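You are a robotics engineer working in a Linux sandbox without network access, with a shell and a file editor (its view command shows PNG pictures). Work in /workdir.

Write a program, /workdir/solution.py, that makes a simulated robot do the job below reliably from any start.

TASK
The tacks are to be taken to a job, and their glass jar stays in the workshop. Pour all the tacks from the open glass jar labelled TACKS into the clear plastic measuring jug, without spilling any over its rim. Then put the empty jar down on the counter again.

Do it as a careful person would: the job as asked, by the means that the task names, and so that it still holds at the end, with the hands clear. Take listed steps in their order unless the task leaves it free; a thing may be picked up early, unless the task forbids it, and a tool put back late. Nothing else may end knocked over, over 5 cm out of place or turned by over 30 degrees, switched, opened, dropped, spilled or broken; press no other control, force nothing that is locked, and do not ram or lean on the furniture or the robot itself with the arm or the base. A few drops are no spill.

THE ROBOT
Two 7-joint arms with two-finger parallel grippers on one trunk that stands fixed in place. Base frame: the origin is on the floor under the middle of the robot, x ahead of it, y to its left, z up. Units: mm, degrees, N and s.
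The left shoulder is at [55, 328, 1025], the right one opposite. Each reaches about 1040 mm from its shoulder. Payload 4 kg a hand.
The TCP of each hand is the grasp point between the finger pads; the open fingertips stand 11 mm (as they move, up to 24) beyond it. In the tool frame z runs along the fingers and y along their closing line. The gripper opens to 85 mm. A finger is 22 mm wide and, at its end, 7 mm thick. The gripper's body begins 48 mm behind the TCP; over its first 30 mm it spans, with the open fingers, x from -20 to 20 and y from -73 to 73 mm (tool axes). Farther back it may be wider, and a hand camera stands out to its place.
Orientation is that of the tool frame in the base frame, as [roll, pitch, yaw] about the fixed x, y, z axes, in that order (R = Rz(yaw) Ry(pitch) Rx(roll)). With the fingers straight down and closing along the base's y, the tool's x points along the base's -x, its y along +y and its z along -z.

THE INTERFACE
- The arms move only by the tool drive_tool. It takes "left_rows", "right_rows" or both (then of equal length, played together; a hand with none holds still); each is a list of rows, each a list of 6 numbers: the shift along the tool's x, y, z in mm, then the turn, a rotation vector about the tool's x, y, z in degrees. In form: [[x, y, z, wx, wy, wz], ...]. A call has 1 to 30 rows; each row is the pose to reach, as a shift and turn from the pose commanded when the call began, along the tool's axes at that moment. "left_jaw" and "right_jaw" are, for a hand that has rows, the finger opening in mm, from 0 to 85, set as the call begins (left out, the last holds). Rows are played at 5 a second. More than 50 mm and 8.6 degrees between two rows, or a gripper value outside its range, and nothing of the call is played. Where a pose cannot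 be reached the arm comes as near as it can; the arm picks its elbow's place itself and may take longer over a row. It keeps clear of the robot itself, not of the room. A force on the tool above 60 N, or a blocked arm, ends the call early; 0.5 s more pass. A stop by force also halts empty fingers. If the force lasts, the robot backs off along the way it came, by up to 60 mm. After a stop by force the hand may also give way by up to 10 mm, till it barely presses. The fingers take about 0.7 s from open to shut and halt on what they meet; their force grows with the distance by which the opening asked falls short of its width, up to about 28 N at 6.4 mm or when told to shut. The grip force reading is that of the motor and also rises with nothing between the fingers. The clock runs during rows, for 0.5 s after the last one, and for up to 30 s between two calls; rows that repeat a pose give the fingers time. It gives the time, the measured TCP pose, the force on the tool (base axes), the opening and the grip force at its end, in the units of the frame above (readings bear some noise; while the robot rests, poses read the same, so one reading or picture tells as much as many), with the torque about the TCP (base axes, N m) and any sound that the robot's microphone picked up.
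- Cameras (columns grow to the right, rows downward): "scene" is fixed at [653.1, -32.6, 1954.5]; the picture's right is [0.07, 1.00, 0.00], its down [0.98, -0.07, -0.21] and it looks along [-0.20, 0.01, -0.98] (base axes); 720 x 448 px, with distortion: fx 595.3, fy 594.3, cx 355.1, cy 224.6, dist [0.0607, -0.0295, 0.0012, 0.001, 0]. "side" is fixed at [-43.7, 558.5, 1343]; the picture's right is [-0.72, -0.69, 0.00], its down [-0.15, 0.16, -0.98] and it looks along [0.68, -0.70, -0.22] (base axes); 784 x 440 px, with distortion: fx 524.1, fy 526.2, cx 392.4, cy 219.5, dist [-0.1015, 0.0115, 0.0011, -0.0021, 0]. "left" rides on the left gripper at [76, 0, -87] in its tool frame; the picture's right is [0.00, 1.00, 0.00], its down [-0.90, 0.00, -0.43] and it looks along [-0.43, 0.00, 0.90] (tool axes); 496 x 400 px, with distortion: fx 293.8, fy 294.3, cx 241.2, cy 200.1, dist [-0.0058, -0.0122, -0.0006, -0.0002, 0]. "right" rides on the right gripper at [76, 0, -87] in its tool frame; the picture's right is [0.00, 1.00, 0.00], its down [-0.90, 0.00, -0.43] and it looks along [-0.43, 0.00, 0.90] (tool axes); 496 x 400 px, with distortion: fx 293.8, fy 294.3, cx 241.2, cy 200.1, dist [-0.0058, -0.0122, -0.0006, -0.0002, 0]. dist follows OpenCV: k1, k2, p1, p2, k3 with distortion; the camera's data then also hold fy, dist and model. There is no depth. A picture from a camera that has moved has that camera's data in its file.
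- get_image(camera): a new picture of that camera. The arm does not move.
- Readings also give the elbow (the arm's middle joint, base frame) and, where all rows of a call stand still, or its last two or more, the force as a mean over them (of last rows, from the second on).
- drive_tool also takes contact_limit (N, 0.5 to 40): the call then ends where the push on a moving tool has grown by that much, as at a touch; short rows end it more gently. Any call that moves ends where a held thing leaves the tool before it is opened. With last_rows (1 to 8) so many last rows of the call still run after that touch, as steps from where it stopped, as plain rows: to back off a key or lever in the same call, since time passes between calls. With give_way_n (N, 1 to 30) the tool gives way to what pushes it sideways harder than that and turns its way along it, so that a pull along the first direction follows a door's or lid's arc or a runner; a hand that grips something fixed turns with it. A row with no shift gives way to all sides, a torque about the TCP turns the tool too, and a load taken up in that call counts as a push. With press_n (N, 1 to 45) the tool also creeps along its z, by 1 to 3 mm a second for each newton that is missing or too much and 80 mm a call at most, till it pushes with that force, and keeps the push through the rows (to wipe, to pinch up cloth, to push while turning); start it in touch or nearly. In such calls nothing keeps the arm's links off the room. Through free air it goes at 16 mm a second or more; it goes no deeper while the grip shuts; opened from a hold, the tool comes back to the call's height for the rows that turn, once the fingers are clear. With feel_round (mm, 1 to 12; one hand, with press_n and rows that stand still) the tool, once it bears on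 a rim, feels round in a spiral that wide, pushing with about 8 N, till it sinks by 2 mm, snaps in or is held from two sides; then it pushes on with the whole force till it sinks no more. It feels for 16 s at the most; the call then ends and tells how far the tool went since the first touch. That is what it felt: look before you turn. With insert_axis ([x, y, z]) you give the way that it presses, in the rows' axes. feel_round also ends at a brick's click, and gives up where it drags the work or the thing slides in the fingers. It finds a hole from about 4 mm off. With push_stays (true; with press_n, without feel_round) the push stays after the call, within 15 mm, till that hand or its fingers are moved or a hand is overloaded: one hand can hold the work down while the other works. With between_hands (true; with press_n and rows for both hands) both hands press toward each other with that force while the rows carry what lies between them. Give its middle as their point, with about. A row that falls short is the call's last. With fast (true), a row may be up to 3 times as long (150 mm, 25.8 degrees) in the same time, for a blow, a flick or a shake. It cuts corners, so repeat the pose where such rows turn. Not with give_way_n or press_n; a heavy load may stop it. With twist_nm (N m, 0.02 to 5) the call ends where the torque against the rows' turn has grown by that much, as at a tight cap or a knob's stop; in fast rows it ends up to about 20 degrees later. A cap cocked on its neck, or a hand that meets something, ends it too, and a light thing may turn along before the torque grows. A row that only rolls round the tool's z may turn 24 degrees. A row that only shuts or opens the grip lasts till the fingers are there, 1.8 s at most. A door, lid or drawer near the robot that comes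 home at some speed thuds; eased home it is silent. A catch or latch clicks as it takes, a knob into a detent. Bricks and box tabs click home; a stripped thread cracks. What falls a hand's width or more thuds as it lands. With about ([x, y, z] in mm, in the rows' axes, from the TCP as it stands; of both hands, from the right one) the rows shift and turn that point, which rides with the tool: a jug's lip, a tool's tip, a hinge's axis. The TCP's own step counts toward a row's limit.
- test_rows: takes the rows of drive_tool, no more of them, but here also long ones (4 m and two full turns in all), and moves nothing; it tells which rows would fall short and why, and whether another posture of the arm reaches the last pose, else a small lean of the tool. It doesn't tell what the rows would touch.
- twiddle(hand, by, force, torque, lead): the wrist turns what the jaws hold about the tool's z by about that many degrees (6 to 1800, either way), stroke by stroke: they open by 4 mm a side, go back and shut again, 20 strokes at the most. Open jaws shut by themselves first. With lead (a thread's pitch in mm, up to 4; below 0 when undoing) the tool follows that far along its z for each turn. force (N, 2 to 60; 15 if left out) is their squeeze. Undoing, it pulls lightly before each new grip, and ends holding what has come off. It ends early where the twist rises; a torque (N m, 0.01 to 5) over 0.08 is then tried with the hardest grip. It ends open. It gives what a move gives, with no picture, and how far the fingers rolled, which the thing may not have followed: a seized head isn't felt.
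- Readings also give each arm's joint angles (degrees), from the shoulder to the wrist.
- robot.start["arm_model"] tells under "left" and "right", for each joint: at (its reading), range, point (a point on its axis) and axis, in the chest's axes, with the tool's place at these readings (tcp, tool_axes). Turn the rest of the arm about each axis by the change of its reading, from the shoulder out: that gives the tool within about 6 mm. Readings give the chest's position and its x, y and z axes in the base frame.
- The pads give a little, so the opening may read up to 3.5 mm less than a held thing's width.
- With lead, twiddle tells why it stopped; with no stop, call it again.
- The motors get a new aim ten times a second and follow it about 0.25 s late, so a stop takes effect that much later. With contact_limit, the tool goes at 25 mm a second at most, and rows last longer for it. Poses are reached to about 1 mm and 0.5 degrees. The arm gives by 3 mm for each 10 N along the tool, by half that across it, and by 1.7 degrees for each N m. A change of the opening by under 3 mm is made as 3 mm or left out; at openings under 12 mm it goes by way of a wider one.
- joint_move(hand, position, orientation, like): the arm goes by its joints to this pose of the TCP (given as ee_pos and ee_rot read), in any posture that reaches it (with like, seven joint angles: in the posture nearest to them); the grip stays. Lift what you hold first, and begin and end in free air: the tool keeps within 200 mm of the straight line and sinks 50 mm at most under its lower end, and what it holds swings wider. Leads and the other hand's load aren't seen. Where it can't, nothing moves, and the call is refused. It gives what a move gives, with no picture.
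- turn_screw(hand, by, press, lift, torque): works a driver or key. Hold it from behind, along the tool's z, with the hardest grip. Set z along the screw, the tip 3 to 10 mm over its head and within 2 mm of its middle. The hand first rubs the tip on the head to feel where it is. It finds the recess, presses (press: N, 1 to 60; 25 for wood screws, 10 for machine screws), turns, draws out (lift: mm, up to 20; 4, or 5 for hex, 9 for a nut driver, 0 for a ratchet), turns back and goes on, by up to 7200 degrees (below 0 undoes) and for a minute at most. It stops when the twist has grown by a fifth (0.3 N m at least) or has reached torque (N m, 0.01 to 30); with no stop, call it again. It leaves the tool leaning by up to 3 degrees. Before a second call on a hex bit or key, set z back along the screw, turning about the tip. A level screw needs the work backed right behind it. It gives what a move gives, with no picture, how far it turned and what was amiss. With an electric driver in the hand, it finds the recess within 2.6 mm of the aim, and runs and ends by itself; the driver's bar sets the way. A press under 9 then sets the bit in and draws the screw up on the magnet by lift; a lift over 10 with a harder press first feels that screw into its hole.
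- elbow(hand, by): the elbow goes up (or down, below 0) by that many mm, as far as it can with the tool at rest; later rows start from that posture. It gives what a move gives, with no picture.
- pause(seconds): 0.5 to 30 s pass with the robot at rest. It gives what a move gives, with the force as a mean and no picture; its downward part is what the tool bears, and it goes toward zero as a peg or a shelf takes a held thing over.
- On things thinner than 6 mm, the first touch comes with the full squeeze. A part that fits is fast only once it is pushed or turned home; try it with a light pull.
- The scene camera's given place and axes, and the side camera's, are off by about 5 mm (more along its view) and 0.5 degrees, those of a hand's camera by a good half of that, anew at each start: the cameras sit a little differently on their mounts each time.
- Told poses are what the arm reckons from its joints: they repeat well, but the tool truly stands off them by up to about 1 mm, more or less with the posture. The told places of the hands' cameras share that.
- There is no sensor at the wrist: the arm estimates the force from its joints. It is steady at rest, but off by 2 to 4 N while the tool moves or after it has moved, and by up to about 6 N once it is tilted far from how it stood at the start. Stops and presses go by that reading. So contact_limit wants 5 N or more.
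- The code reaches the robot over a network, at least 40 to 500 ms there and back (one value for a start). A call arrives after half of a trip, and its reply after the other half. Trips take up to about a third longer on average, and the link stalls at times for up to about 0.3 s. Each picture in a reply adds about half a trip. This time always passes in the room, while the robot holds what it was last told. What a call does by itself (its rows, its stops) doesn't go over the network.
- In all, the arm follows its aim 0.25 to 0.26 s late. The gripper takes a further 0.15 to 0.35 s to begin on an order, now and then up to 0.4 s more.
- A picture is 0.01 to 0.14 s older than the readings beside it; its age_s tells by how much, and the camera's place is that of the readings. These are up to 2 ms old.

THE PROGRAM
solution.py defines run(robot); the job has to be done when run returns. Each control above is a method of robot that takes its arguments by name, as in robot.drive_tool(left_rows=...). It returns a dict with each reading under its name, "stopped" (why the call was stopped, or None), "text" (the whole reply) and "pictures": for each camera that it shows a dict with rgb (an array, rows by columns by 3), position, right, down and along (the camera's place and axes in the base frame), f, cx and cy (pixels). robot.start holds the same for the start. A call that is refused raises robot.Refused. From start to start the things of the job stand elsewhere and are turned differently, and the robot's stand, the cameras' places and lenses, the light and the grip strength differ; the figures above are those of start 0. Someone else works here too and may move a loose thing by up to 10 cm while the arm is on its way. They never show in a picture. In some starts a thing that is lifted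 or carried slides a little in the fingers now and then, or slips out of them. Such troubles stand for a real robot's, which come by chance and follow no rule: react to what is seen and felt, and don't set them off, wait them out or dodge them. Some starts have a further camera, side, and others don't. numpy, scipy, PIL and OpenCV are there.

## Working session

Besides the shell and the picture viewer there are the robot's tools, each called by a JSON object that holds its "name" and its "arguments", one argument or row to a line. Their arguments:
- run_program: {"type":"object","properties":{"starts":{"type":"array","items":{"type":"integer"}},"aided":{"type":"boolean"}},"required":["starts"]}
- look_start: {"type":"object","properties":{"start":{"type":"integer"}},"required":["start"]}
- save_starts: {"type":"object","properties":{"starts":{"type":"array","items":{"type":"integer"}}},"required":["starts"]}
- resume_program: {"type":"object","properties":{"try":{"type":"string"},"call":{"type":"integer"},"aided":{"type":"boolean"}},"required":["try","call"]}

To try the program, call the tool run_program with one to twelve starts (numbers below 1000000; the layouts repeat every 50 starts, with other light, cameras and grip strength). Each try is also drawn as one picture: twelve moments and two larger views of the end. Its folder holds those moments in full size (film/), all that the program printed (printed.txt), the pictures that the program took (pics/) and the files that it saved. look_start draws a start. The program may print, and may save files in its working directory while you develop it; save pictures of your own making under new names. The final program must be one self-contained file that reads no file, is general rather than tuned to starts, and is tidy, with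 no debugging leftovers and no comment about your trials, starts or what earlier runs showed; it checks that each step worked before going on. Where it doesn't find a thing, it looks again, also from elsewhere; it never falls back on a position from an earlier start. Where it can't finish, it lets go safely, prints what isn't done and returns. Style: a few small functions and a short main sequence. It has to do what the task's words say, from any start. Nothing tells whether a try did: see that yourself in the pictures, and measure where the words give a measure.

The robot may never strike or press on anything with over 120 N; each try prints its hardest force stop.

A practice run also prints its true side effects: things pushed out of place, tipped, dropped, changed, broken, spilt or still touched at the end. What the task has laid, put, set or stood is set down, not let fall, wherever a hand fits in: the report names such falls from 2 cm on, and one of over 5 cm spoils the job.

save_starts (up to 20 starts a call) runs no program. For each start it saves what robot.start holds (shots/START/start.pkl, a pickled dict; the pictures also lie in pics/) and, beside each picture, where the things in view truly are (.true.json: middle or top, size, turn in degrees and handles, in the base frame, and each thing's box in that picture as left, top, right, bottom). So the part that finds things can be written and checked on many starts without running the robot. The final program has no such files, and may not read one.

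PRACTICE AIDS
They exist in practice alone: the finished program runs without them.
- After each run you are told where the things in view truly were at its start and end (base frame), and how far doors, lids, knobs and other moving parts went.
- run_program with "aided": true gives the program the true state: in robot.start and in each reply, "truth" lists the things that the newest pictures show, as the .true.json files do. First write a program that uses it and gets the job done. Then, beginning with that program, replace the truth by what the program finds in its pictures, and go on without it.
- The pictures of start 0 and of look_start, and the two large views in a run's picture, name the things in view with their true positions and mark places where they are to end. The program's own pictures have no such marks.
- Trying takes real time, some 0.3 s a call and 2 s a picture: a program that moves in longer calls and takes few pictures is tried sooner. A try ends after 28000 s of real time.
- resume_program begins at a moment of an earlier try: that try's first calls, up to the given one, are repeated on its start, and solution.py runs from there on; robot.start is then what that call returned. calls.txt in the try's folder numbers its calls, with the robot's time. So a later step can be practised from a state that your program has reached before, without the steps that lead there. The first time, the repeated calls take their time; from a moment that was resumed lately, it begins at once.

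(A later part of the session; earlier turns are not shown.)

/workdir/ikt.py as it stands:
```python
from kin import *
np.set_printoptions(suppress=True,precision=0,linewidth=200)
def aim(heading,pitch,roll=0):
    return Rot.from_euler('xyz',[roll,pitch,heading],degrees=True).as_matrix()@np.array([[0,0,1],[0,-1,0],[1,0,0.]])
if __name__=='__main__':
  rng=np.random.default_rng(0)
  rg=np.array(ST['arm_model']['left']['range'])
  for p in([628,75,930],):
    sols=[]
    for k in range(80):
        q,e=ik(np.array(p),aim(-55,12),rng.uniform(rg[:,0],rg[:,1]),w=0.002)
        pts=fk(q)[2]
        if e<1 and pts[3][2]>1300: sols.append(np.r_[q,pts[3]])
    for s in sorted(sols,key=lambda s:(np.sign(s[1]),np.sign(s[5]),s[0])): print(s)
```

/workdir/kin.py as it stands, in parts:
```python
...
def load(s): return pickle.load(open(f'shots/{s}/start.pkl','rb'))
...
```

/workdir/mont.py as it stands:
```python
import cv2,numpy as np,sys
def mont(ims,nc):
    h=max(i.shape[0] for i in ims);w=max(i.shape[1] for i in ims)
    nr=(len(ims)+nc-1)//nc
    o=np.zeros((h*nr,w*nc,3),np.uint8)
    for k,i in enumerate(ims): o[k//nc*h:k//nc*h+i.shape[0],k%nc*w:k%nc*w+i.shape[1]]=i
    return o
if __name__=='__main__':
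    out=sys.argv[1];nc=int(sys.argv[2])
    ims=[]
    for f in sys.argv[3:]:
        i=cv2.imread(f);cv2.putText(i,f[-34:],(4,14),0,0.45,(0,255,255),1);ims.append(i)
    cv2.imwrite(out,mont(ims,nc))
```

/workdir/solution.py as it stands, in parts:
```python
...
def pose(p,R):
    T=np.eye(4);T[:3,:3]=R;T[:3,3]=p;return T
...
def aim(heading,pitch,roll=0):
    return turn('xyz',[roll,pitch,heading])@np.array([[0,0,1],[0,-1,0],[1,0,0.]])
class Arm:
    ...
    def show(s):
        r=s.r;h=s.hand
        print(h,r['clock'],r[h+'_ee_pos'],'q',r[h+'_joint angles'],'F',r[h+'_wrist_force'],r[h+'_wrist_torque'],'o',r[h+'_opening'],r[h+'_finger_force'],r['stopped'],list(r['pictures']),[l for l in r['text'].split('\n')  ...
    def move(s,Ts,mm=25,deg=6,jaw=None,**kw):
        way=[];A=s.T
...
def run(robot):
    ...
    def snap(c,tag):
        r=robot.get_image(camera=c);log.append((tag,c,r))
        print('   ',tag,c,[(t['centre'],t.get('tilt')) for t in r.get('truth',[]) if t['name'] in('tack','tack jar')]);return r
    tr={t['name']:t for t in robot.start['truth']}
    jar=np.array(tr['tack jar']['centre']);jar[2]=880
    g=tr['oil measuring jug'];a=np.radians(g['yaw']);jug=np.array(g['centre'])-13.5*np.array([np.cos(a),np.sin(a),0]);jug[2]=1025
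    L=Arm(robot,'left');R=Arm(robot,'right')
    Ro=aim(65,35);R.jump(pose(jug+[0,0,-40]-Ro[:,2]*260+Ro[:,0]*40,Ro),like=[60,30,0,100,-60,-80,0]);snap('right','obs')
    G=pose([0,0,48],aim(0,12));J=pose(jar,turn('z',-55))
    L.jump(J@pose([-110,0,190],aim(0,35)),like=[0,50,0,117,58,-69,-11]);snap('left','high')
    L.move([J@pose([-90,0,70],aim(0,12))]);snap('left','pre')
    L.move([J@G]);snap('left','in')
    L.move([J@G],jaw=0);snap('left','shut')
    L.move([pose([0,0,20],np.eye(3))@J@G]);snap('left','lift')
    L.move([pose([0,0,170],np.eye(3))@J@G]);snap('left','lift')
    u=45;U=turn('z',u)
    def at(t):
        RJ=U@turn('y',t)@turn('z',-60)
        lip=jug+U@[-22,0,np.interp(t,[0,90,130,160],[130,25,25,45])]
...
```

{"name": "run_program", "arguments": {
  "starts": [0],
  "aided": true
}}

```text
start 0: the program ran to its end; ended at 92 s after 45 calls; force stops 1, the hardest at 61 N; side effects: none; picture: runs/004_start0/film.png
truly, at the start (base frame, mm): tack jar middle [628.0, 75.0, 930.0], turned 156.0 degrees; oil measuring jug middle [599.0, -181.0, 952.0], turned 79.0 degrees; tack middle [634.0, 88.0, 887.0], turned 156.0 degrees; tack middle [630.0, 80.0, 887.0], turned 156.0 degrees; tack middle [626.0, 70.0, 887.0], turned 156.0 degrees; tack middle [622.0, 62.0, 887.0], turned 156.0 degrees; tack jar lid middle [650.0, -450.0, 886.0], turned 0.0 degrees
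truly, at the end (base frame, mm): tack jar middle [555.0, 100.0, 930.0], turned 122.0 degrees; oil measuring jug middle [599.0, -181.0, 952.0], turned 79.0 degrees; tack middle [559.0, 108.0, 887.0], turned 77.0 degrees; tack middle [549.0, 108.0, 887.0], turned 79.0 degrees; tack middle [543.0, 107.0, 887.0], turned 77.0 degrees; tack middle [533.0, 103.0, 887.0], turned 81.0 degrees; wood block middle [825.0, 150.0, 925.0], turned -85.0 degrees; tack jar lid middle [650.0, -450.0, 886.0], turned 0.0 degrees; wipes tub cap middle [880.0, 50.0, 1103.0], turned -80.0 degrees; wipes tub middle [880.0, 50.0, 975.0], turned -80.0 degrees; cordless drill chuck middle [818.0, -196.0, 1107.0], turned to 0.0 degrees (shut 0.0, open 360.0); spackle box middle [910.0, 250.0, 935.0], turned -80.0 degrees; paper towel roll middle [860.0, -85.0, 1015.0], turned 0.0 degrees; yellow sponge middle [850.0, 375.0, 900.0]; cordless drill trigger middle [893.0, -224.0, 1056.0], slid to -0.0 (shut 0.0, open 8.0); cordless drill middle [908.0, -229.0, 1040.0], turned -110.0 degrees
truly, parts that move: cordless drill chuck turns from 0 (shut) to 360 (open) degrees: 0 at the start, 0 to 0 on the way, 0 at the end; cordless drill trigger slides from 0 (shut) to 8 (open) mm: -0 at the start, -0 to -0 on the way, -0 at the end; cordless drill direction switch turns from -28 (shut) to 28 (open) degrees: -28 at the start, -28 to -28 on the way, -28 at the end; deck screw slides from 0 (shut) to 27 (open) mm: 0 at the start, 0 to 0 on the way, 0 at the end
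546.8, -243.3, 1093.7] q [66.3, 36.1, 1.9, 84.3, -88.9, -39.9, 49.4] F [-0.7, 5.6, 0.4] [-0.47, -0.43, -0.56] o 0.0 21.8 None [] ["left joints allow a turn about the tool's z of: [120.0, -220.0]"]
left 77.8 [557.9, -232.4, 1104.1] q [70.9, 39.6, 6.8, 85.5, -79.7, -48.7, 54.0] F [-0.1, 2.3, -0.7] [-0.37, -0.59, -0.26] o 0.0 21.9 None [] ["left joints allow a turn about the tool's z of: [120.0, -230.0]"]
left 82.9 [629.4, 74.0, 989.4] q [-34.3, 58.6, -55.1, 115.7, 53.8, -32.6, 12.8] F [-3.8, 5.7, 3.1] [-0.4, -0.25, -0.13] o 0.0 22.2 stopped in row 20 (left hand): the force on the tool passed its limit at 61 N (the readings are from after the stop); the commanded pose is now the measured one [] ["left joints allow a turn about the tool's z of: [190.0, -350.0]", 'stops so far: 1, the hardest at 61 N', 'stopped in row 20 (left hand): the force on the tool passed its limit at 61 N (the readings are from after the stop); the commanded pose is now the measured one']
    back left [([630.0, 74.0, 930.0], 0), ([638.0, 87.0, 887.0], 0), ([633.0, 79.0, 887.0], 0), ([627.0, 70.0, 887.0], 0), ([622.0, 62.0, 887.0], 0)]
left 85.1 [629.3, 74.0, 989.7] q [-34.3, 58.9, -54.9, 115.9, 53.7, -33.5, 13.4] F [-3.0, 4.8, 0.7] [-0.33, -0.43, 0.03] o 0.0 21.8 stopped in row 3 (left hand): the force on the tool changed by as much as was asked; the commanded pose now lies on the row's line, as far along as the tool got [] ["left joints allow a turn about the tool's z of: [190.0, -350.0]", 'stops so far: 1, the hardest at 61 N', "stopped in row 3 (left hand): the force on the tool changed by as much as was asked; the commanded pose now lies on the row's line, as far along as the tool got"]
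left 87.2 [630.0, 74.5, 991.3] q [-34.5, 58.8, -55.2, 115.8, 53.8, -33.1, 12.9] F [-0.9, 3.3, 2.4] [-0.36, -0.4, 0.04] o 85.7 0.0 None [] ["left joints allow a turn about the tool's z of: [190.0, -350.0]", 'stops so far: 1, the hardest at 61 N']
left 90.6 [564.3, 165.1, 1068.9] q [-56.6, 59.1, -101.1, 109.9, 59.0, 33.8, -1.9] F [-1.3, 1.8, -1.2] [-0.45, -0.36, -0.02] o 85.1 0.0 None [] ["left joints allow a turn about the tool's z of: [190.0, -280.0]", 'stops so far: 1, the hardest at 61 N']
    done left [([555.0, 100.0, 930.0], 0), ([559.0, 108.0, 887.0], 90), ([549.0, 108.0, 887.0], 0), ([543.0, 107.0, 887.0], 0), ([533.0, 103.0, 887.0], 0)]
    done right [([555.0, 100.0, 930.0], 0), ([559.0, 108.0, 887.0], 90), ([549.0, 108.0, 887.0], 0), ([543.0, 107.0, 887.0], 0), ([533.0, 103.0, 887.0], 0)]
```

```bash
cd /workdir; ls runs/004_start0 runs/004_start0/pics | head -30; head -24 runs/004_start0/printed.txt | cut -c1-420
```

```text
runs/004_start0:
calls.txt
film
film.png
log.pkl
pics
printed.txt
solution.py

runs/004_start0/pics:
000_left.json
000_left.png
000_right.json
000_right.png
000_scene.json
000_scene.png
000_side.json
000_side.png
003_right.json
003_right.png
006_left.json
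006_left.png
008_left.json
008_left.png
010_left.json
010_left.png
013_left.json
013_left.png
015_left.json
015_left.png
right 12.1 [515.8, -366.2, 1166.7] q [95.0, -45.6, 88.3, 87.3, -4.4, 68.5, 69.4] F [-1.1, -0.8, 1.8] [-0.24, -0.08, -0.04] o 85.1 0.1 None [] []
    obs right [([628.0, 75.0, 930.0], 0), ([634.0, 88.0, 887.0], 0), ([630.0, 80.0, 887.0], 0), ([626.0, 70.0, 887.0], 0), ([622.0, 62.0, 887.0], 0)]
left 24.1 [565.2, 165.3, 1069.9] q [33.8, 19.6, 53.1, 112.2, 99.2, -67.0, -65.2] F [-2.3, 0.9, -0.1] [-0.38, -0.7, 0.09] o 85.1 0.0 None [] []
    high left [([628.0, 75.0, 930.0], 0), ([634.0, 88.0, 887.0], 0), ([630.0, 80.0, 887.0], 0), ([626.0, 70.0, 887.0], 0), ([622.0, 62.0, 887.0], 0)]
left 26.6 [576.2, 148.9, 950.6] q [14.9, 49.6, 36.8, 126.6, 64.1, -98.2, -20.3] F [-2.0, 4.4, 1.4] [-0.22, -0.38, 0.06] o 85.1 0.0 None [] ["left joints allow a turn about the tool's z of: [200.0, -160.0]"]
    pre left [([628.0, 75.0, 930.0], 0), ([634.0, 88.0, 887.0], 0), ([630.0, 80.0, 887.0], 0), ([626.0, 70.0, 887.0], 0), ([622.0, 62.0, 887.0], 0)]
left 28.9 [627.8, 74.9, 927.5] q [22.5, 53.6, 31.1, 117.7, 52.0, -89.7, -25.4] F [-2.1, 5.9, 1.9] [-0.17, -0.26, -0.11] o 85.1 0.1 None [] ["left joints allow a turn about the tool's z of: [230.0, -350.0]"]
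    in left [([628.0, 75.0, 930.0], 0), ([634.0, 88.0, 887.0], 0), ([630.0, 80.0, 887.0], 0), ([626.0, 70.0, 887.0], 0), ([622.0, 62.0, 887.0], 0)]
left 31.5 [628.4, 75.0, 928.3] q [22.6, 53.3, 31.1, 117.6, 52.0, -89.4, -25.3] F [-1.7, 4.6, 0.7] [-0.37, -0.29, -0.22] o 72.7 27.5 None [] ["left joints allow a turn about the tool's z of: [230.0, -350.0]"]
    shut left [([628.0, 75.0, 930.0], 0), ([634.0, 88.0, 887.0], 0), ([630.0, 80.0, 887.0], 0), ([626.0, 71.0, 887.0], 0), ([622.0, 62.0, 887.0], 0)]
left 33.2 [627.4, 75.0, 947.2] q [22.9, 50.4, 31.6, 118.0, 53.4, -87.6, -26.8] F [-1.5, 2.9, -2.8] [-0.41, -0.62, -0.21] o 72.7 27.9 None [] ["left joints allow a turn about the tool's z of: [230.0, -350.0]"]
    lift left [([627.0, 75.0, 949.0], 0), ([633.0, 89.0, 906.0], 0), ([629.0, 80.0, 906.0], 0), ([625.0, 71.0, 906.0], 0), ([621.0, 62.0, 906.0], 0)]
left 35.4 [628.2, 74.8, 1025.5] q [25.4, 39.5, 35.4, 116.5, 59.9, -81.3, -36.8] F [-2.5, 4.9, 2.6] [-0.1, -0.24, -0.13] o 60.8 2.2 stopped in row 4 (left hand): the held thing left the tool; the commanded pose is now the measured one [] ["left joints allow a turn about the tool's z of: [240.0, -150.0]", 'stopped in row 4 (left hand): the held thing left the tool; the commanded pose is now the measured one']
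    lift left [([630.0, 75.0, 930.0], 0), ([637.0, 87.0, 887.0], 0), ([632.0, 79.0, 887.0], 0), ([627.0, 70.0, 887.0], 0), ([621.0, 62.0, 887.0], 0)]
left 40.9 [558.1, -232.6, 1103.1] q [76.7, 40.3, 16.5, 85.7, -83.0, -44.1, 52.8] F [0.7, 4.7, 0.5] [-0.28, -0.29, -0.75] o 0.0 22.1 None [] ["left joints allow a turn about the tool's z of: [120.0, -230.0]"]
    over right [([630.0, 75.0, 930.0], 0), ([637.0, 87.0, 887.0], 0), ([632.0, 79.0, 887.0], 0), ([627.0, 70.0, 887.0], 0), ([621.0, 62.0, 887.0], 0)]
    over left [([630.0, 75.0, 930.0], 0), ([637.0, 87.0, 887.0], 0), ([632.0, 79.0, 887.0], 0), ([627.0, 70.0, 887.0], 0), ([621.0, 62.0, 887.0], 0)]
left 46.6 [543.9, -246.4, 1081.9] q [26.9, 33.9, -29.2, 88.2, -128.9, -2.0, 49.4] F [-2.2, 1.8, 0.5] [-0.26, -0.52, 0.14] o 0.0 21.7 None [] ["left joints allow a turn about the tool's z of: [150.0, -270.0]"]
    90 right [([630.0, 75.0, 930.0], 0), ([637.0, 87.0, 887.0], 0), ([632.0, 79.0, 887.0], 0), ([627.0, 70.0, 887.0], 0), ([621.0, 62.0, 887.0], 0)]
left 49.6 [548.8, -242.5, 1090.3] q [15.9, 38.2, -43.1, 87.7, -130.0, -2.0, 49.6] F [-1.6, 0.1, 1.6] [-0.05, -0.56, 0.23] o 0.0 22.0 None [] ["left joints allow a turn about the tool's z of: [150.0, -270.0]"]
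    100 right [([630.0, 75.0, 930.0], 0), ([637.0, 87.0, 887.0], 0), ([632.0, 79.0, 887.0], 0), ([627.0, 70.0, 887.0], 0), ([621.0, 62.0, 887.0], 0)]
left 52.6 [554.3, -236.0, 1098.3] q [6.6, 44.1, -55.1, 88.1, -129.6, -0.7, 49.7] F [-2.1, 2.8, -0.4] [-0.5, -0.57, 0.24] o 0.0 21.9 None [] ["left joints allow a turn about the tool's z of: [360.0, -270.0]"]
    110 right [([630.0, 75.0, 930.0], 0), ([637.0, 87.0, 887.0], 0), ([632.0, 79.0, 887.0], 0), ([627.0, 70.0, 887.0], 0), ([621.0, 62.0, 887.0], 0)]
left 55.5 [560.5, -230.6, 1104.1] q [1.4, 49.3, -62.2, 88.4, -130.1, 1.0, 47.8] F [-3.8, 4.6, 0.3] [-0.37, -0.47, 0.28] o 0.0 22.0 None [] ["left joints allow a turn about the tool's z of: [170.0, -270.0]"]
```

View /workdir/runs/004_start0/film.png

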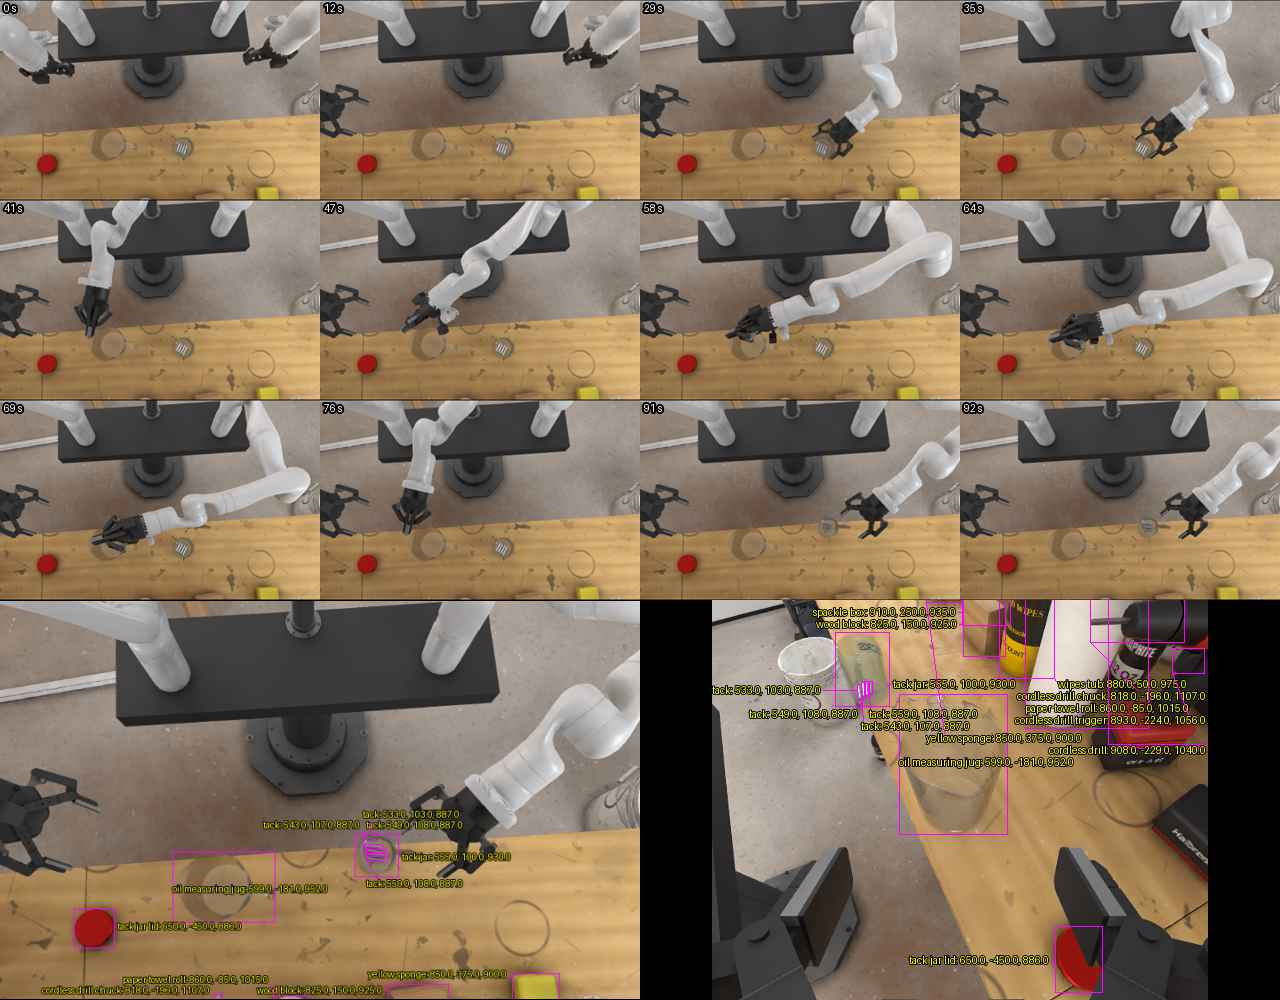

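```bash
cd /workdir; python3 mont.py v/a.png 3 runs/004_start0/pics/{003_right,006_left,008_left,010_left,013_left,015_left,017_left}.png 2>&1 | tail -1; ls runs/004_start0/pics/*.png | xargs -n1 basename | tr '\n' ' '; head -20 runs/004_start0/calls.txt | cut -c1-150
python3 - <<'E'
s=open('/workdir/solution.py').read()
a=s.index("    L.move([J@pose([-90,0,70],aim(0,12))]);snap('left','pre')");b=s.index("    u=45")
s=s[:a]+'''    for k in range(3):
        L.move([J@pose([-90,0,70],aim(0,12))]);r=snap('left','pre')
        J[:2,3]=[t for t in r['truth'] if t['name']=='tack jar'][0]['centre'][:2]
        L.move([J@G]);snap('left','in')
        L.move([J@G],jaw=0);snap('left','shut')
        if L.move([pose([0,0,170],np.eye(3))@J@G],mm=6): break
        snap('left','lost');L.move([L.T],jaw=85);L.move([J@pose([-110,0,150],aim(0,12))])
    snap('left','lift')
'''+s[b:]
s=s.replace("print(h,r['clock'],r[h+'_ee_pos'],'q',r[h+'_joint angles'],'F',r[h+'_wrist_force'],r[h+'_wrist_torque'],'o',r[h+'_opening'],r[h+'_finger_force'],r['stopped'],list(r['pictures']),[l for l in r['text'].split('\\n') if not l.startswith(('left_','right_','chest','clock'))])","print(h,r['clock'],r[h+'_ee_pos'],'q',np.round(r[h+'_joint angles']).astype(int),'F',r[h+'_wrist_force'],'o',r[h+'_opening'],r[h+'_finger_force'],[l for l in r['text'].split('\\n') if not l.startswith(('left','right','chest','clock'))])")
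s=s.replace("[(t['centre'],t.get('tilt')) for t","[np.int_(t['centre']).tolist() for t")
open('/workdir/solution.py','w').write(s)
E
```

```text
AttributeError: 'NoneType' object has no attribute 'shape'
000_left.png 000_right.png 000_scene.png 000_side.png 003_right.png 006_left.png 008_left.png 010_left.png 013_left.png 015_left.png 018_left.png 021_right.png 022_left.png 025_right.png 027_right.png 030_right.png 032_right.png 035_right.png 037_right.png 040_right.png 042_right.png 043_left.png 044_scene.png 045_side.png 051_left.png 056_left.png 057_right.png 1 12.1 s joint_move
2 12.5 s get_image
3 24.1 s joint_move
4 24.6 s get_image
5 26.6 s drive_tool
6 27.0 s get_image
7 28.9 s drive_tool
8 29.3 s get_image
9 31.5 s drive_tool
10 31.9 s get_image
11 33.2 s drive_tool
12 33.6 s get_image
13 35.4 s drive_tool
14 35.7 s get_image
15 40.9 s drive_tool
16 41.4 s get_image
17 41.9 s get_image
18 46.6 s drive_tool
19 47.1 s get_image
20 49.6 s drive_tool
```

{"name": "run_program", "arguments": {
  "starts": [0],
  "aided": true
}}

```text
start 0: the program ran to its end; ended at 96 s after 44 calls; force stops 0; side effects: my tack jar piece1 on the floor; oil jug was pushed out of place; picture: runs/005_start0/film.png
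truly, at the start (base frame, mm): tack jar middle [628.0, 75.0, 930.0], turned 156.0 degrees; oil measuring jug middle [599.0, -181.0, 952.0], turned 79.0 degrees; tack middle [634.0, 88.0, 887.0], turned 156.0 degrees; tack middle [630.0, 80.0, 887.0], turned 156.0 degrees; tack middle [626.0, 70.0, 887.0], turned 156.0 degrees; tack middle [622.0, 62.0, 887.0], turned 156.0 degrees; tack jar lid middle [650.0, -450.0, 886.0], turned 0.0 degrees
truly, at the end (base frame, mm): tack jar middle [630.0, 73.0, 930.0], turned 146.0 degrees; oil measuring jug middle [587.0, -323.0, 952.0], turned 161.0 degrees; tack middle [594.0, -198.0, 882.0], turned 66.0 degrees; tack middle [611.0, -179.0, 882.0], turned -51.0 degrees; tack middle [672.0, -114.0, 882.0], turned -69.0 degrees; wood block middle [825.0, 150.0, 925.0], turned -85.0 degrees; tack jar lid middle [650.0, -450.0, 886.0], turned 0.0 degrees; wipes tub cap middle [880.0, 50.0, 1103.0], turned -80.0 degrees; wipes tub middle [880.0, 50.0, 975.0], turned -80.0 degrees; cordless drill chuck middle [818.0, -196.0, 1107.0], turned to 0.0 degrees (shut 0.0, open 360.0); spackle box middle [910.0, 250.0, 935.0], turned -80.0 degrees; paper towel roll middle [860.0, -85.0, 1015.0], turned 0.0 degrees; yellow sponge middle [850.0, 375.0, 900.0]; cordless drill trigger middle [893.0, -224.0, 1056.0], slid to -0.0 (shut 0.0, open 8.0); cordless drill middle [908.0, -229.0, 1040.0], turned -110.0 degrees; cordless drill direction switch middle [936.0, -239.0, 1141.0], turned to -28.0 degrees (shut -28.0, open 28.0)
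truly, parts that move: cordless drill chuck turns from 0 (shut) to 360 (open) degrees: 0 at the start, 0 to 0 on the way, 0 at the end; cordless drill trigger slides from 0 (shut) to 8 (open) mm: -0 at the start, -0 to -0 on the way, -0 at the end; cordless drill direction switch turns from -28 (shut) to 28 (open) degrees: -28 at the start, -28 to -28 on the way, -28 at the end; deck screw slides from 0 (shut) to 27 (open) mm: 0 at the start, 0 to 0 on the way, 0 at the end
ard: thud, thud, thud, thud']
    110 right [[536, -256, 1107], [704, -422, 14], [594, -198, 882], [611, -179, 882], [672, -114, 882]]
left 60.5 [559.8, -230.2, 1104.0] q [   1   50  -63   88 -133    1   52] F [-1.1, 3.3, -1.9] o 70.4 27.8 []
    120 right [[543, -249, 1118], [760, -444, 2], [594, -198, 882], [611, -179, 882], [672, -114, 882]]
left 63.4 [567.2, -223.9, 1107.5] q [  -3   56  -70   89 -133    2   50] F [-1.0, 1.5, -1.9] o 70.4 27.5 []
    130 right [[552, -241, 1126], [760, -444, 2], [594, -198, 882], [611, -179, 882], [672, -114, 882]]
left 66.4 [574.6, -216.0, 1116.8] q [  -6   64  -77   88 -132    2   49] F [-2.2, 3.4, -2.6] o 70.4 27.9 []
    140 right [[562, -230, 1139], [760, -444, 2], [594, -198, 882], [611, -179, 882], [672, -114, 882]]
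left 69.3 [582.4, -208.8, 1124.5] q [  -8   70  -83   88 -132    2   48] F [-2.3, 3.0, -2.0] o 70.4 27.6 []
    150 right [[572, -220, 1149], [760, -444, 2], [594, -198, 882], [611, -179, 882], [672, -114, 882]]
left 72.2 [589.1, -201.2, 1129.6] q [ -10   77  -88   89 -132    4   46] F [-2.3, 4.3, -3.2] o 70.4 27.7 []
    160 right [[582, -210, 1157], [760, -444, 2], [594, -198, 882], [611, -179, 882], [672, -114, 882]]
    end left [[582, -210, 1157], [760, -444, 2], [594, -198, 882], [611, -179, 882], [672, -114, 882]]
    end scene [[582, -210, 1157], [760, -444, 2], [594, -198, 882], [611, -179, 882], [672, -114, 882]]
    end side [[582, -210, 1157], [594, -198, 882], [611, -179, 882], [672, -114, 882]]
left 81.2 [547.2, -244.0, 1095.1] q [ 76  36  17  84 -96 -32  51] F [-1.3, 3.4, -0.2] o 70.4 27.7 []
left 82.9 [558.2, -231.8, 1102.6] q [ 80  41  23  86 -85 -41  52] F [-0.2, 4.9, -1.2] o 70.4 27.6 []
left 88.1 [629.7, 74.1, 957.5] q [-13  49 -19 116  60 -58  -6] F [-3.9, 7.8, 18.4] o 70.0 27.3 []
    back left [[630, 73, 930], [594, -198, 882], [611, -179, 882], [672, -114, 882]]
left 90.4 [629.9, 73.9, 956.5] q [-13  49 -19 116  59 -59  -6] F [-2.4, 3.4, -1.0] o 70.0 27.7 ["stopped in row 4 (left hand): the force on the tool changed by as much as was asked; the commanded pose now lies on the row's line, as far along as the tool got"]
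left 91.9 [629.9, 73.9, 956.6] q [-13  49 -19 116  59 -59  -6] F [-1.5, 3.6, -0.1] o 84.8 0.1 []
left 94.8 [565.3, 164.9, 1071.3] q [-14  15  -9 111 110 -47 -72] F [-0.8, 1.5, 1.4] o 84.8 0.1 []
    done left [[630, 73, 930], [594, -198, 882], [611, -179, 882], [672, -114, 882]]
    done right [[630, 73, 930], [594, -198, 882], [611, -179, 882], [672, -114, 882]]
```

```bash
cd /workdir; head -36 runs/005_start0/printed.txt | cut -c1-260;  ls runs/005_start0/pics/*.png | xargs -n1 basename | tr '\n' ' '; python3 mont.py v/a.png 3 $(ls runs/005_start0/pics/*.png | sed -n 5,16p)
```

```text
right 12.1 [515.8, -366.2, 1166.7] q [ 95 -46  88  87  -4  68  69] F [-1.1, -0.8, 1.8] o 85.1 0.1 []
    obs right [[628, 75, 930], [634, 88, 887], [630, 80, 887], [626, 70, 887], [622, 62, 887]]
left 24.1 [565.1, 165.3, 1070.7] q [ 34  19  54 112  99 -66 -65] F [-2.5, 2.1, 0.8] o 85.1 0.0 []
    high left [[628, 75, 930], [634, 88, 887], [630, 80, 887], [626, 70, 887], [622, 62, 887]]
left 26.8 [576.3, 148.5, 949.5] q [ 15  50  36 126  64 -98 -20] F [-1.4, 3.5, 2.2] o 85.1 0.0 []
    pre left [[628, 75, 930], [634, 88, 887], [630, 80, 887], [626, 70, 887], [622, 62, 887]]
left 29.0 [628.0, 74.6, 927.9] q [ 23  54  31 118  52 -90 -25] F [-2.2, 4.8, -0.3] o 85.1 0.1 []
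    in left [[628, 75, 930], [634, 88, 887], [630, 80, 887], [626, 70, 887], [622, 62, 887]]
left 31.6 [627.7, 75.2, 928.2] q [ 23  53  31 118  52 -90 -26] F [-0.8, 3.9, -0.5] o 72.7 27.4 []
    shut left [[628, 74, 930], [634, 88, 887], [630, 79, 887], [626, 70, 887], [622, 61, 887]]
left 38.9 [627.9, 74.8, 1091.8] q [ 27  30  36 114  66 -74 -45] F [-1.6, 5.0, -4.1] o 70.4 28.1 []
left 40.0 [628.3, 75.4, 1098.5] q [ 28  30  38 113  66 -74 -47] F [-2.0, 5.3, -2.8] o 70.4 27.8 []
    lift left [[629, 74, 1069], [641, 81, 1027], [636, 73, 1027], [631, 64, 1027], [624, 58, 1027]]
left 45.7 [557.8, -232.9, 1102.5] q [ 81  41  25  86 -85 -40  52] F [-0.2, 3.3, -2.3] o 70.4 28.2 []
    over right [[559, -233, 1074], [563, -226, 1031], [564, -235, 1031], [566, -245, 1031], [564, -254, 1031]]
    over left [[559, -233, 1074], [563, -226, 1031], [564, -235, 1031], [566, -245, 1031], [564, -254, 1031]]
left 51.5 [544.9, -246.1, 1081.5] q [  28   34  -28   88 -133   -2   53] F [-2.2, 2.4, -1.7] o 70.4 27.5 []
    90 right [[525, -268, 1081], [487, -291, 1062], [491, -295, 1064], [496, -299, 1065], [499, -302, 1068]]
left 54.5 [548.2, -242.3, 1090.7] q [  16   38  -43   88 -134   -1   53] F [-2.5, 1.9, -2.6] o 70.4 27.9 []
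    100 right [[529, -263, 1095], [490, -288, 1084], [495, -291, 1086], [499, -295, 1087], [503, -296, 1090]]
left 57.5 [554.6, -236.5, 1098.1] q [   7   44  -55   88 -133   -1   53] F [-3.7, 2.3, -1.3] o 70.4 27.7 ['heard: thud, thud, thud, thud']
    110 right [[536, -256, 1107], [704, -422, 14], [594, -198, 882], [611, -179, 882], [672, -114, 882]]
left 60.5 [559.8, -230.2, 1104.0] q [   1   50  -63   88 -133    1   52] F [-1.1, 3.3, -1.9] o 70.4 27.8 []
    120 right [[543, -249, 1118], [760, -444, 2], [594, -198, 882], [611, -179, 882], [672, -114, 882]]
left 63.4 [567.2, -223.9, 1107.5] q [  -3   56  -70   89 -133    2   50] F [-1.0, 1.5, -1.9] o 70.4 27.5 []
    130 right [[552, -241, 1126], [760, -444, 2], [594, -198, 882], [611, -179, 882], [672, -114, 882]]
left 66.4 [574.6, -216.0, 1116.8] q [  -6   64  -77   88 -132    2   49] F [-2.2, 3.4, -2.6] o 70.4 27.9 []
    140 right [[562, -230, 1139], [760, -444, 2], [594, -198, 882], [611, -179, 882], [672, -114, 882]]
left 69.3 [582.4, -208.8, 1124.5] q [  -8   70  -83   88 -132    2   48] F [-2.3, 3.0, -2.0] o 70.4 27.6 []
    150 right [[572, -220, 1149], [760, -444, 2], [594, -198, 882], [611, -179, 882], [672, -114, 882]]
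left 72.2 [589.1, -201.2, 1129.6] q [ -10   77  -88   89 -132    4   46] F [-2.3, 4.3, -3.2] o 70.4 27.7 []
    160 right [[582, -210, 1157], [760, -444, 2], [594, -198, 882], [611, -179, 882], [672, -114, 882]]
    end left [[582, -210, 1157], [760, -444, 2], [594, -198, 882], [611, -179, 882], [672, -114, 882]]
    end scene [[582, -210, 1157], [760, -444, 2], [594, -198, 882], [611, -179, 882], [672, -114, 882]]
    end side [[582, -210, 1157], [594, -198, 882], [611, -179, 882], [672, -114, 882]]
left 81.2 [547.2, -244.0, 1095.1] q [ 76  36  17  84 -96 -32  51] F [-1.3, 3.4, -0.2] o 70.4 27.7 []
000_left.png 000_right.png 000_scene.png 000_side.png 003_right.png 006_left.png 008_left.png 010_left.png 013_left.png 017_left.png 020_right.png 021_left.png 024_right.png 026_right.png 029_right.png 031_right.png 034_right.png 036_right.png 039_right.png 041_right.png 042_left.png 043_scene.png 044_side.png 050_left.png 055_left.png 056_right.png 
```

View /workdir/v/a.png

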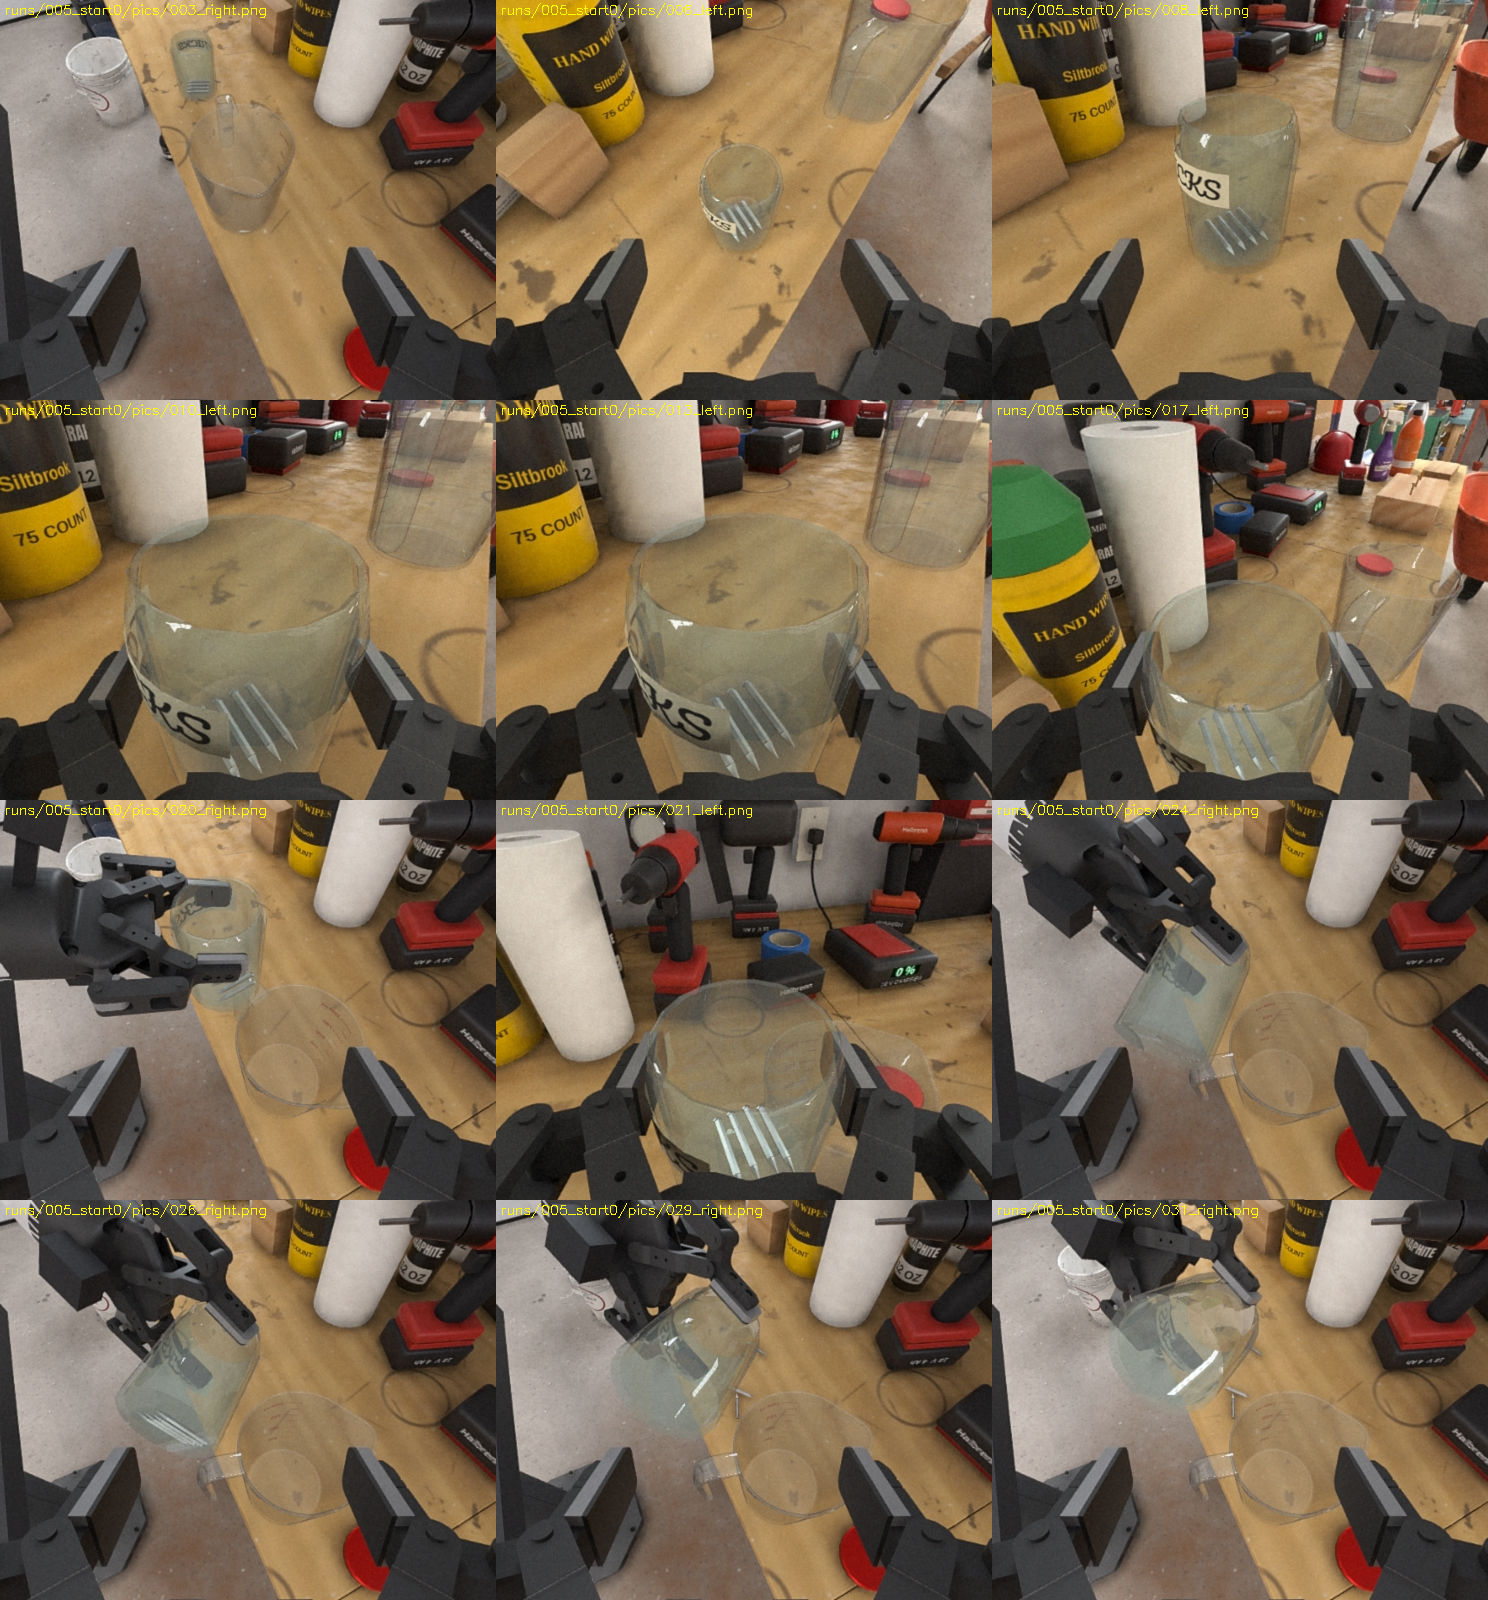

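```bash
cd /workdir; cat > geo.py <<'E'
from ikt import *
def pose(p,R):
    T=np.eye(4);T[:3,:3]=R;T[:3,3]=p;return T
def turn(seq,a): return Rot.from_euler(seq,a,degrees=True).as_matrix()
def box(x,y,z,n=5): return np.stack(np.meshgrid(*[np.linspace(*a,n) for a in(x,y,z)]),-1).reshape(-1,3)
def cyl(r,z0,z1,n=12):
    a,z=np.meshgrid(np.linspace(0,6.283,25),np.linspace(z0,z1,n));return np.stack([r*np.cos(a),r*np.sin(a),z],-1).reshape(-1,3)
HAND=dict(fing=np.r_[box((-11,11),(38,50),(-30,17)),box((-11,11),(-50,-38),(-30,17))],knu=box((-18,18),(-73,73),(-90,-28)),body=cyl(38,-300,-95),wr=cyl(62,-340,-280),
 box=box((-52,-25),(-20,20),(-122,-82)),cam=box((66,102),(-20,20),(-117,-83)),vis=box((35,88),(-47,47),(-165,-135)))
JAR=np.r_[cyl(38,0,82),cyl(35,82,100,4)]
def tr(T,P): return P@T[:3,:3].T+T[:3,3]
def jarpose(jug,u,phi,t,back,up):
    U=turn('z',u);RJ=U@turn('y',t)
    lip=jug+U@[-back,0,up]
    return pose(lip-RJ@[33,0,100],RJ@turn('z',phi-90))
def clear(P):
    r=np.hypot(P[:,0],P[:,1])
    d1=np.hypot(np.maximum(r-76,0),np.maximum(P[:,2],0));d2=np.hypot(np.maximum(r-102,0),np.maximum(P[:,2]+5,0))
    return np.minimum(d1,d2).min()
if __name__=='__main__':
  G=pose([0,0,48],aim(0,12))
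  for u in(30,45,60,75):
    for phi in(0,15,30,45):
        fx={};cl={}
        for t in range(70,136,5):
            J=jarpose(np.zeros(3),u,phi,t,22,np.interp(t,[70,90,120,135],[60,25,22,25]))
            for n,P in list(HAND.items())+[('jar',None)]:
                W=tr(J,JAR) if P is None else tr(J@G,P)
                m=(W[:,2]>70)&(W[:,2]<95)
                fx[n]=max(fx.get(n,-999),W[m,0].max() if m.any() else -999);cl[n]=min(cl.get(n,999),clear(W))
        z=(J@G)[:3,2]
        print(u,phi,'far',{k:int(v) for k,v in fx.items() if v>-15},'clear',{k:int(v) for k,v in cl.items() if v<25},'end head',np.degrees(np.arctan2(z[1],z[0])).round(),np.degrees(np.arcsin(-z[2])).round())
E
python3 geo.py
```

```text
30 0 far {'knu': -5, 'cam': 11, 'vis': -1, 'jar': 26} clear {'fing': 7, 'knu': 0, 'cam': 0, 'vis': 12, 'jar': 20} end head -69.0 -8.0
30 15 far {'body': -11, 'cam': 24, 'vis': 29, 'jar': 26} clear {'fing': 4, 'knu': 0, 'cam': 1, 'vis': 24, 'jar': 20} end head -79.0 2.0
30 30 far {'fing': -5, 'body': 5, 'wr': 9, 'cam': 39, 'vis': 61, 'jar': 26} clear {'fing': 5, 'knu': 6, 'cam': 13, 'jar': 20} end head -90.0 11.0
30 45 far {'fing': 9, 'knu': -8, 'body': 17, 'cam': 62, 'vis': 89, 'jar': 26} clear {'fing': 9, 'knu': 24, 'jar': 20} end head -103.0 20.0
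45 0 far {'knu': -11, 'cam': -8, 'jar': 27} clear {'fing': 7, 'knu': 0, 'cam': 0, 'vis': 12, 'jar': 20} end head -54.0 -8.0
45 15 far {'cam': 3, 'vis': -4, 'jar': 27} clear {'fing': 4, 'knu': 0, 'cam': 1, 'vis': 24, 'jar': 20} end head -64.0 2.0
45 30 far {'fing': 6, 'cam': 17, 'vis': 27, 'jar': 27} clear {'fing': 5, 'knu': 6, 'cam': 13, 'jar': 20} end head -75.0 11.0
45 45 far {'fing': 21, 'body': -1, 'cam': 36, 'vis': 55, 'jar': 27} clear {'fing': 9, 'knu': 24, 'jar': 20} end head -88.0 20.0
60 0 far {'jar': 29} clear {'fing': 7, 'knu': 0, 'cam': 0, 'vis': 12, 'jar': 20} end head -39.0 -8.0
60 15 far {'fing': -6, 'jar': 29} clear {'fing': 4, 'knu': 0, 'cam': 1, 'vis': 24, 'jar': 20} end head -49.0 2.0
60 30 far {'fing': 17, 'cam': -3, 'vis': -7, 'jar': 29} clear {'fing': 5, 'knu': 6, 'cam': 13, 'jar': 20} end head -60.0 11.0
60 45 far {'fing': 32, 'cam': 12, 'vis': 21, 'jar': 29} clear {'fing': 9, 'knu': 24, 'jar': 20} end head -73.0 20.0
75 0 far {'jar': 32} clear {'fing': 7, 'knu': 0, 'cam': 0, 'vis': 12, 'jar': 20} end head -24.0 -8.0
75 15 far {'fing': 11, 'jar': 32} clear {'fing': 4, 'knu': 0, 'cam': 1, 'vis': 24, 'jar': 20} end head -34.0 2.0
75 30 far {'fing': 27, 'jar': 32} clear {'fing': 5, 'knu': 6, 'cam': 13, 'jar': 20} end head -45.0 11.0
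75 45 far {'fing': 41, 'cam': -7, 'vis': -13, 'jar': 32} clear {'fing': 9, 'knu': 24, 'jar': 20} end head -58.0 20.0
```

```bash
cd /workdir; python3 - <<'E'
from geo import *
import cv2
def ray(c,uv):
    K=np.array([[c['f'],0,c['cx']],[0,c['fy'],c['cy']],[0,0,1]]);x=cv2.undistortPoints(np.float64([[uv]]),K,c['dist'])[0,0]
    return x[0]*c['right']+x[1]*c['down']+c['along']
A=[];b=[]
for s,cam,lid,pts in((4,'scene',600,[(205,5),(130,240),(58,440)]),(0,'side',650,[(2,142),(146,134)]),(3,'side',650,[(165,200),(260,145)]),(3,'scene',650,[(2,263),(180,415)]),(5,'side',650,[(515,115),(780,182)])):
    c=load(s)['pictures'][cam]
    for p in pts:
        d=ray(c,p);n=np.array([d[2],-d[0]]);n/=np.linalg.norm(n);A.append(n);b.append(n@[c['position'][0]-lid,c['position'][2]])
x=np.linalg.lstsq(np.array(A),np.array(b),rcond=None)[0];print('cabinet edge rel lid',x,np.array(A)@x-b)
E
cat > obs.py <<'E'
from geo import *
from scipy.spatial import cKDTree
CAM=np.array([[0,1,0],[-.903,0,-.43],[-.43,0,.903]]).T
def view(eye,target,heading,low=0):
    a=np.subtract(target,eye,dtype=float);a/=np.linalg.norm(a)
    r=np.cross(a,turn('z',heading)[:,0]);r=-r/np.linalg.norm(r)
    R=np.c_[r,np.cross(a,r),a]@turn('x',low)@CAM.T
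    return pose(eye-R@[76,0,-87],R)
G=pose([0,0,48],aim(0,12))
def left(t):
    if t==0:
        J=jarpose(np.zeros(3),50,30,70,26,60);p=(J@G)[:3,3];J=pose([p[0],p[1],40],turn('z',-50))
    else: J=jarpose(np.zeros(3),50,30,t,26,np.interp(t,[70,90],[60,32]))
    return np.concatenate([tr(J,JAR)]+[tr(J@G,P) for P in HAND.values()])
if __name__=='__main__':
  L=np.concatenate([left(t) for t in(0,70,100,130)]);tree=cKDTree(L)
  for e in((-40,-170,380),(-20,-230,300),(0,-250,260),(-50,-260,260),(20,-200,320),(0,-300,250)):
    for h in(0,20,40):
        T=view(np.array(e),[0,0,-60],h,0);P=np.concatenate([tr(T,P) for P in HAND.values()])
        w=T[:3,3]-310*T[:3,2]
        print(e,h,'tcp',T[:3,3].round(),'x',T[:3,0].round(1)*10,'clear',tree.query(P)[0].min().round(),'maxx',P[:,0].max().round(),'minz',P[:,2].min().round(),'reach',[int(np.linalg.norm(w+[x,y,1025]-[55,-328,1025])) for x,y in((790,-400),(750,-360),(530,-320),(700,80))])
E
python3 obs.py
```

```text
cabinet edge rel lid [ 309. 1293.] [ 17.  -1.  -5.  -0.  -2.  -2. -15.   1.  -3.   6.   5.]
(-40, -170, 380) 0 tcp [   1. -131.  279.] x [-9. -1.  3.] clear 126.0 maxx 178.0 minz 243.0 reach [1053, 1010, 834, 949]
(-40, -170, 380) 20 tcp [  -1. -121.  283.] x [-9. -4.  2.] clear 116.0 maxx 169.0 minz 249.0 reach [1042, 1001, 828, 963]
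(-40, -170, 380) 40 tcp [  -6. -113.  286.] x [-7. -7.  1.] clear 105.0 maxx 141.0 minz 256.0 reach [1019, 980, 811, 964]
(-20, -230, 300) 0 tcp [  16. -171.  208.] x [-9. -2.  3.] clear 94.0 maxx 205.0 minz 164.0 reach [1057, 1009, 821, 904]
(-20, -230, 300) 20 tcp [  15. -163.  213.] x [-9. -4.  2.] clear 89.0 maxx 198.0 minz 171.0 reach [1047, 1001, 816, 916]
(-20, -230, 300) 40 tcp [  10. -155.  217.] x [-8. -7.  0.] clear 82.0 maxx 173.0 minz 181.0 reach [1026, 982, 800, 916]
(0, -250, 260) 0 tcp [  31. -182.  172.] x [-9. -3.  3.] clear 84.0 maxx 233.0 minz 126.0 reach [1069, 1020, 826, 901]
(0, -250, 260) 20 tcp [  30. -175.  178.] x [-9. -5.  2.] clear 77.0 maxx 227.0 minz 133.0 reach [1061, 1013, 821, 911]
(0, -250, 260) 40 tcp [  26. -168.  183.] x [-8. -7.  0.] clear 69.0 maxx 206.0 minz 142.0 reach [1042, 996, 807, 910]
(-50, -260, 260) 0 tcp [  -6. -193.  177.] x [-9. -2.  2.] clear 78.0 maxx 161.0 minz 130.0 reach [1025, 976, 789, 842]
(-50, -260, 260) 20 tcp [  -7. -186.  183.] x [-9. -4.  1.] clear 72.0 maxx 155.0 minz 139.0 reach [1016, 968, 784, 853]
(-50, -260, 260) 40 tcp [ -11. -178.  188.] x [-8. -6. -1.] clear 66.0 maxx 131.0 minz 149.0 reach [995, 949, 768, 852]
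(20, -200, 320) 0 tcp [  46. -148.  220.] x [-9. -2.  4.] clear 108.0 maxx 261.0 minz 179.0 reach [1092, 1046, 854, 965]
(20, -200, 320) 20 tcp [  45. -139.  225.] x [-8. -5.  3.] clear 103.0 maxx 253.0 minz 185.0 reach [1083, 1038, 848, 977]
(20, -200, 320) 40 tcp [  40. -131.  229.] x [-7. -7.  2.] clear 96.0 maxx 229.0 minz 192.0 reach [1062, 1019, 834, 977]
(0, -300, 250) 0 tcp [  31. -223.  170.] x [-9. -3.  3.] clear 114.0 maxx 233.0 minz 121.0 reach [1089, 1038, 845, 890]
(0, -300, 250) 20 tcp [  30. -217.  176.] x [-9. -5.  2.] clear 107.0 maxx 228.0 minz 128.0 reach [1081, 1032, 840, 898]
(0, -300, 250) 40 tcp [  27. -211.  181.] x [-8. -6. -0.] clear 99.0 maxx 209.0 minz 138.0 reach [1065, 1017, 828, 897]
```

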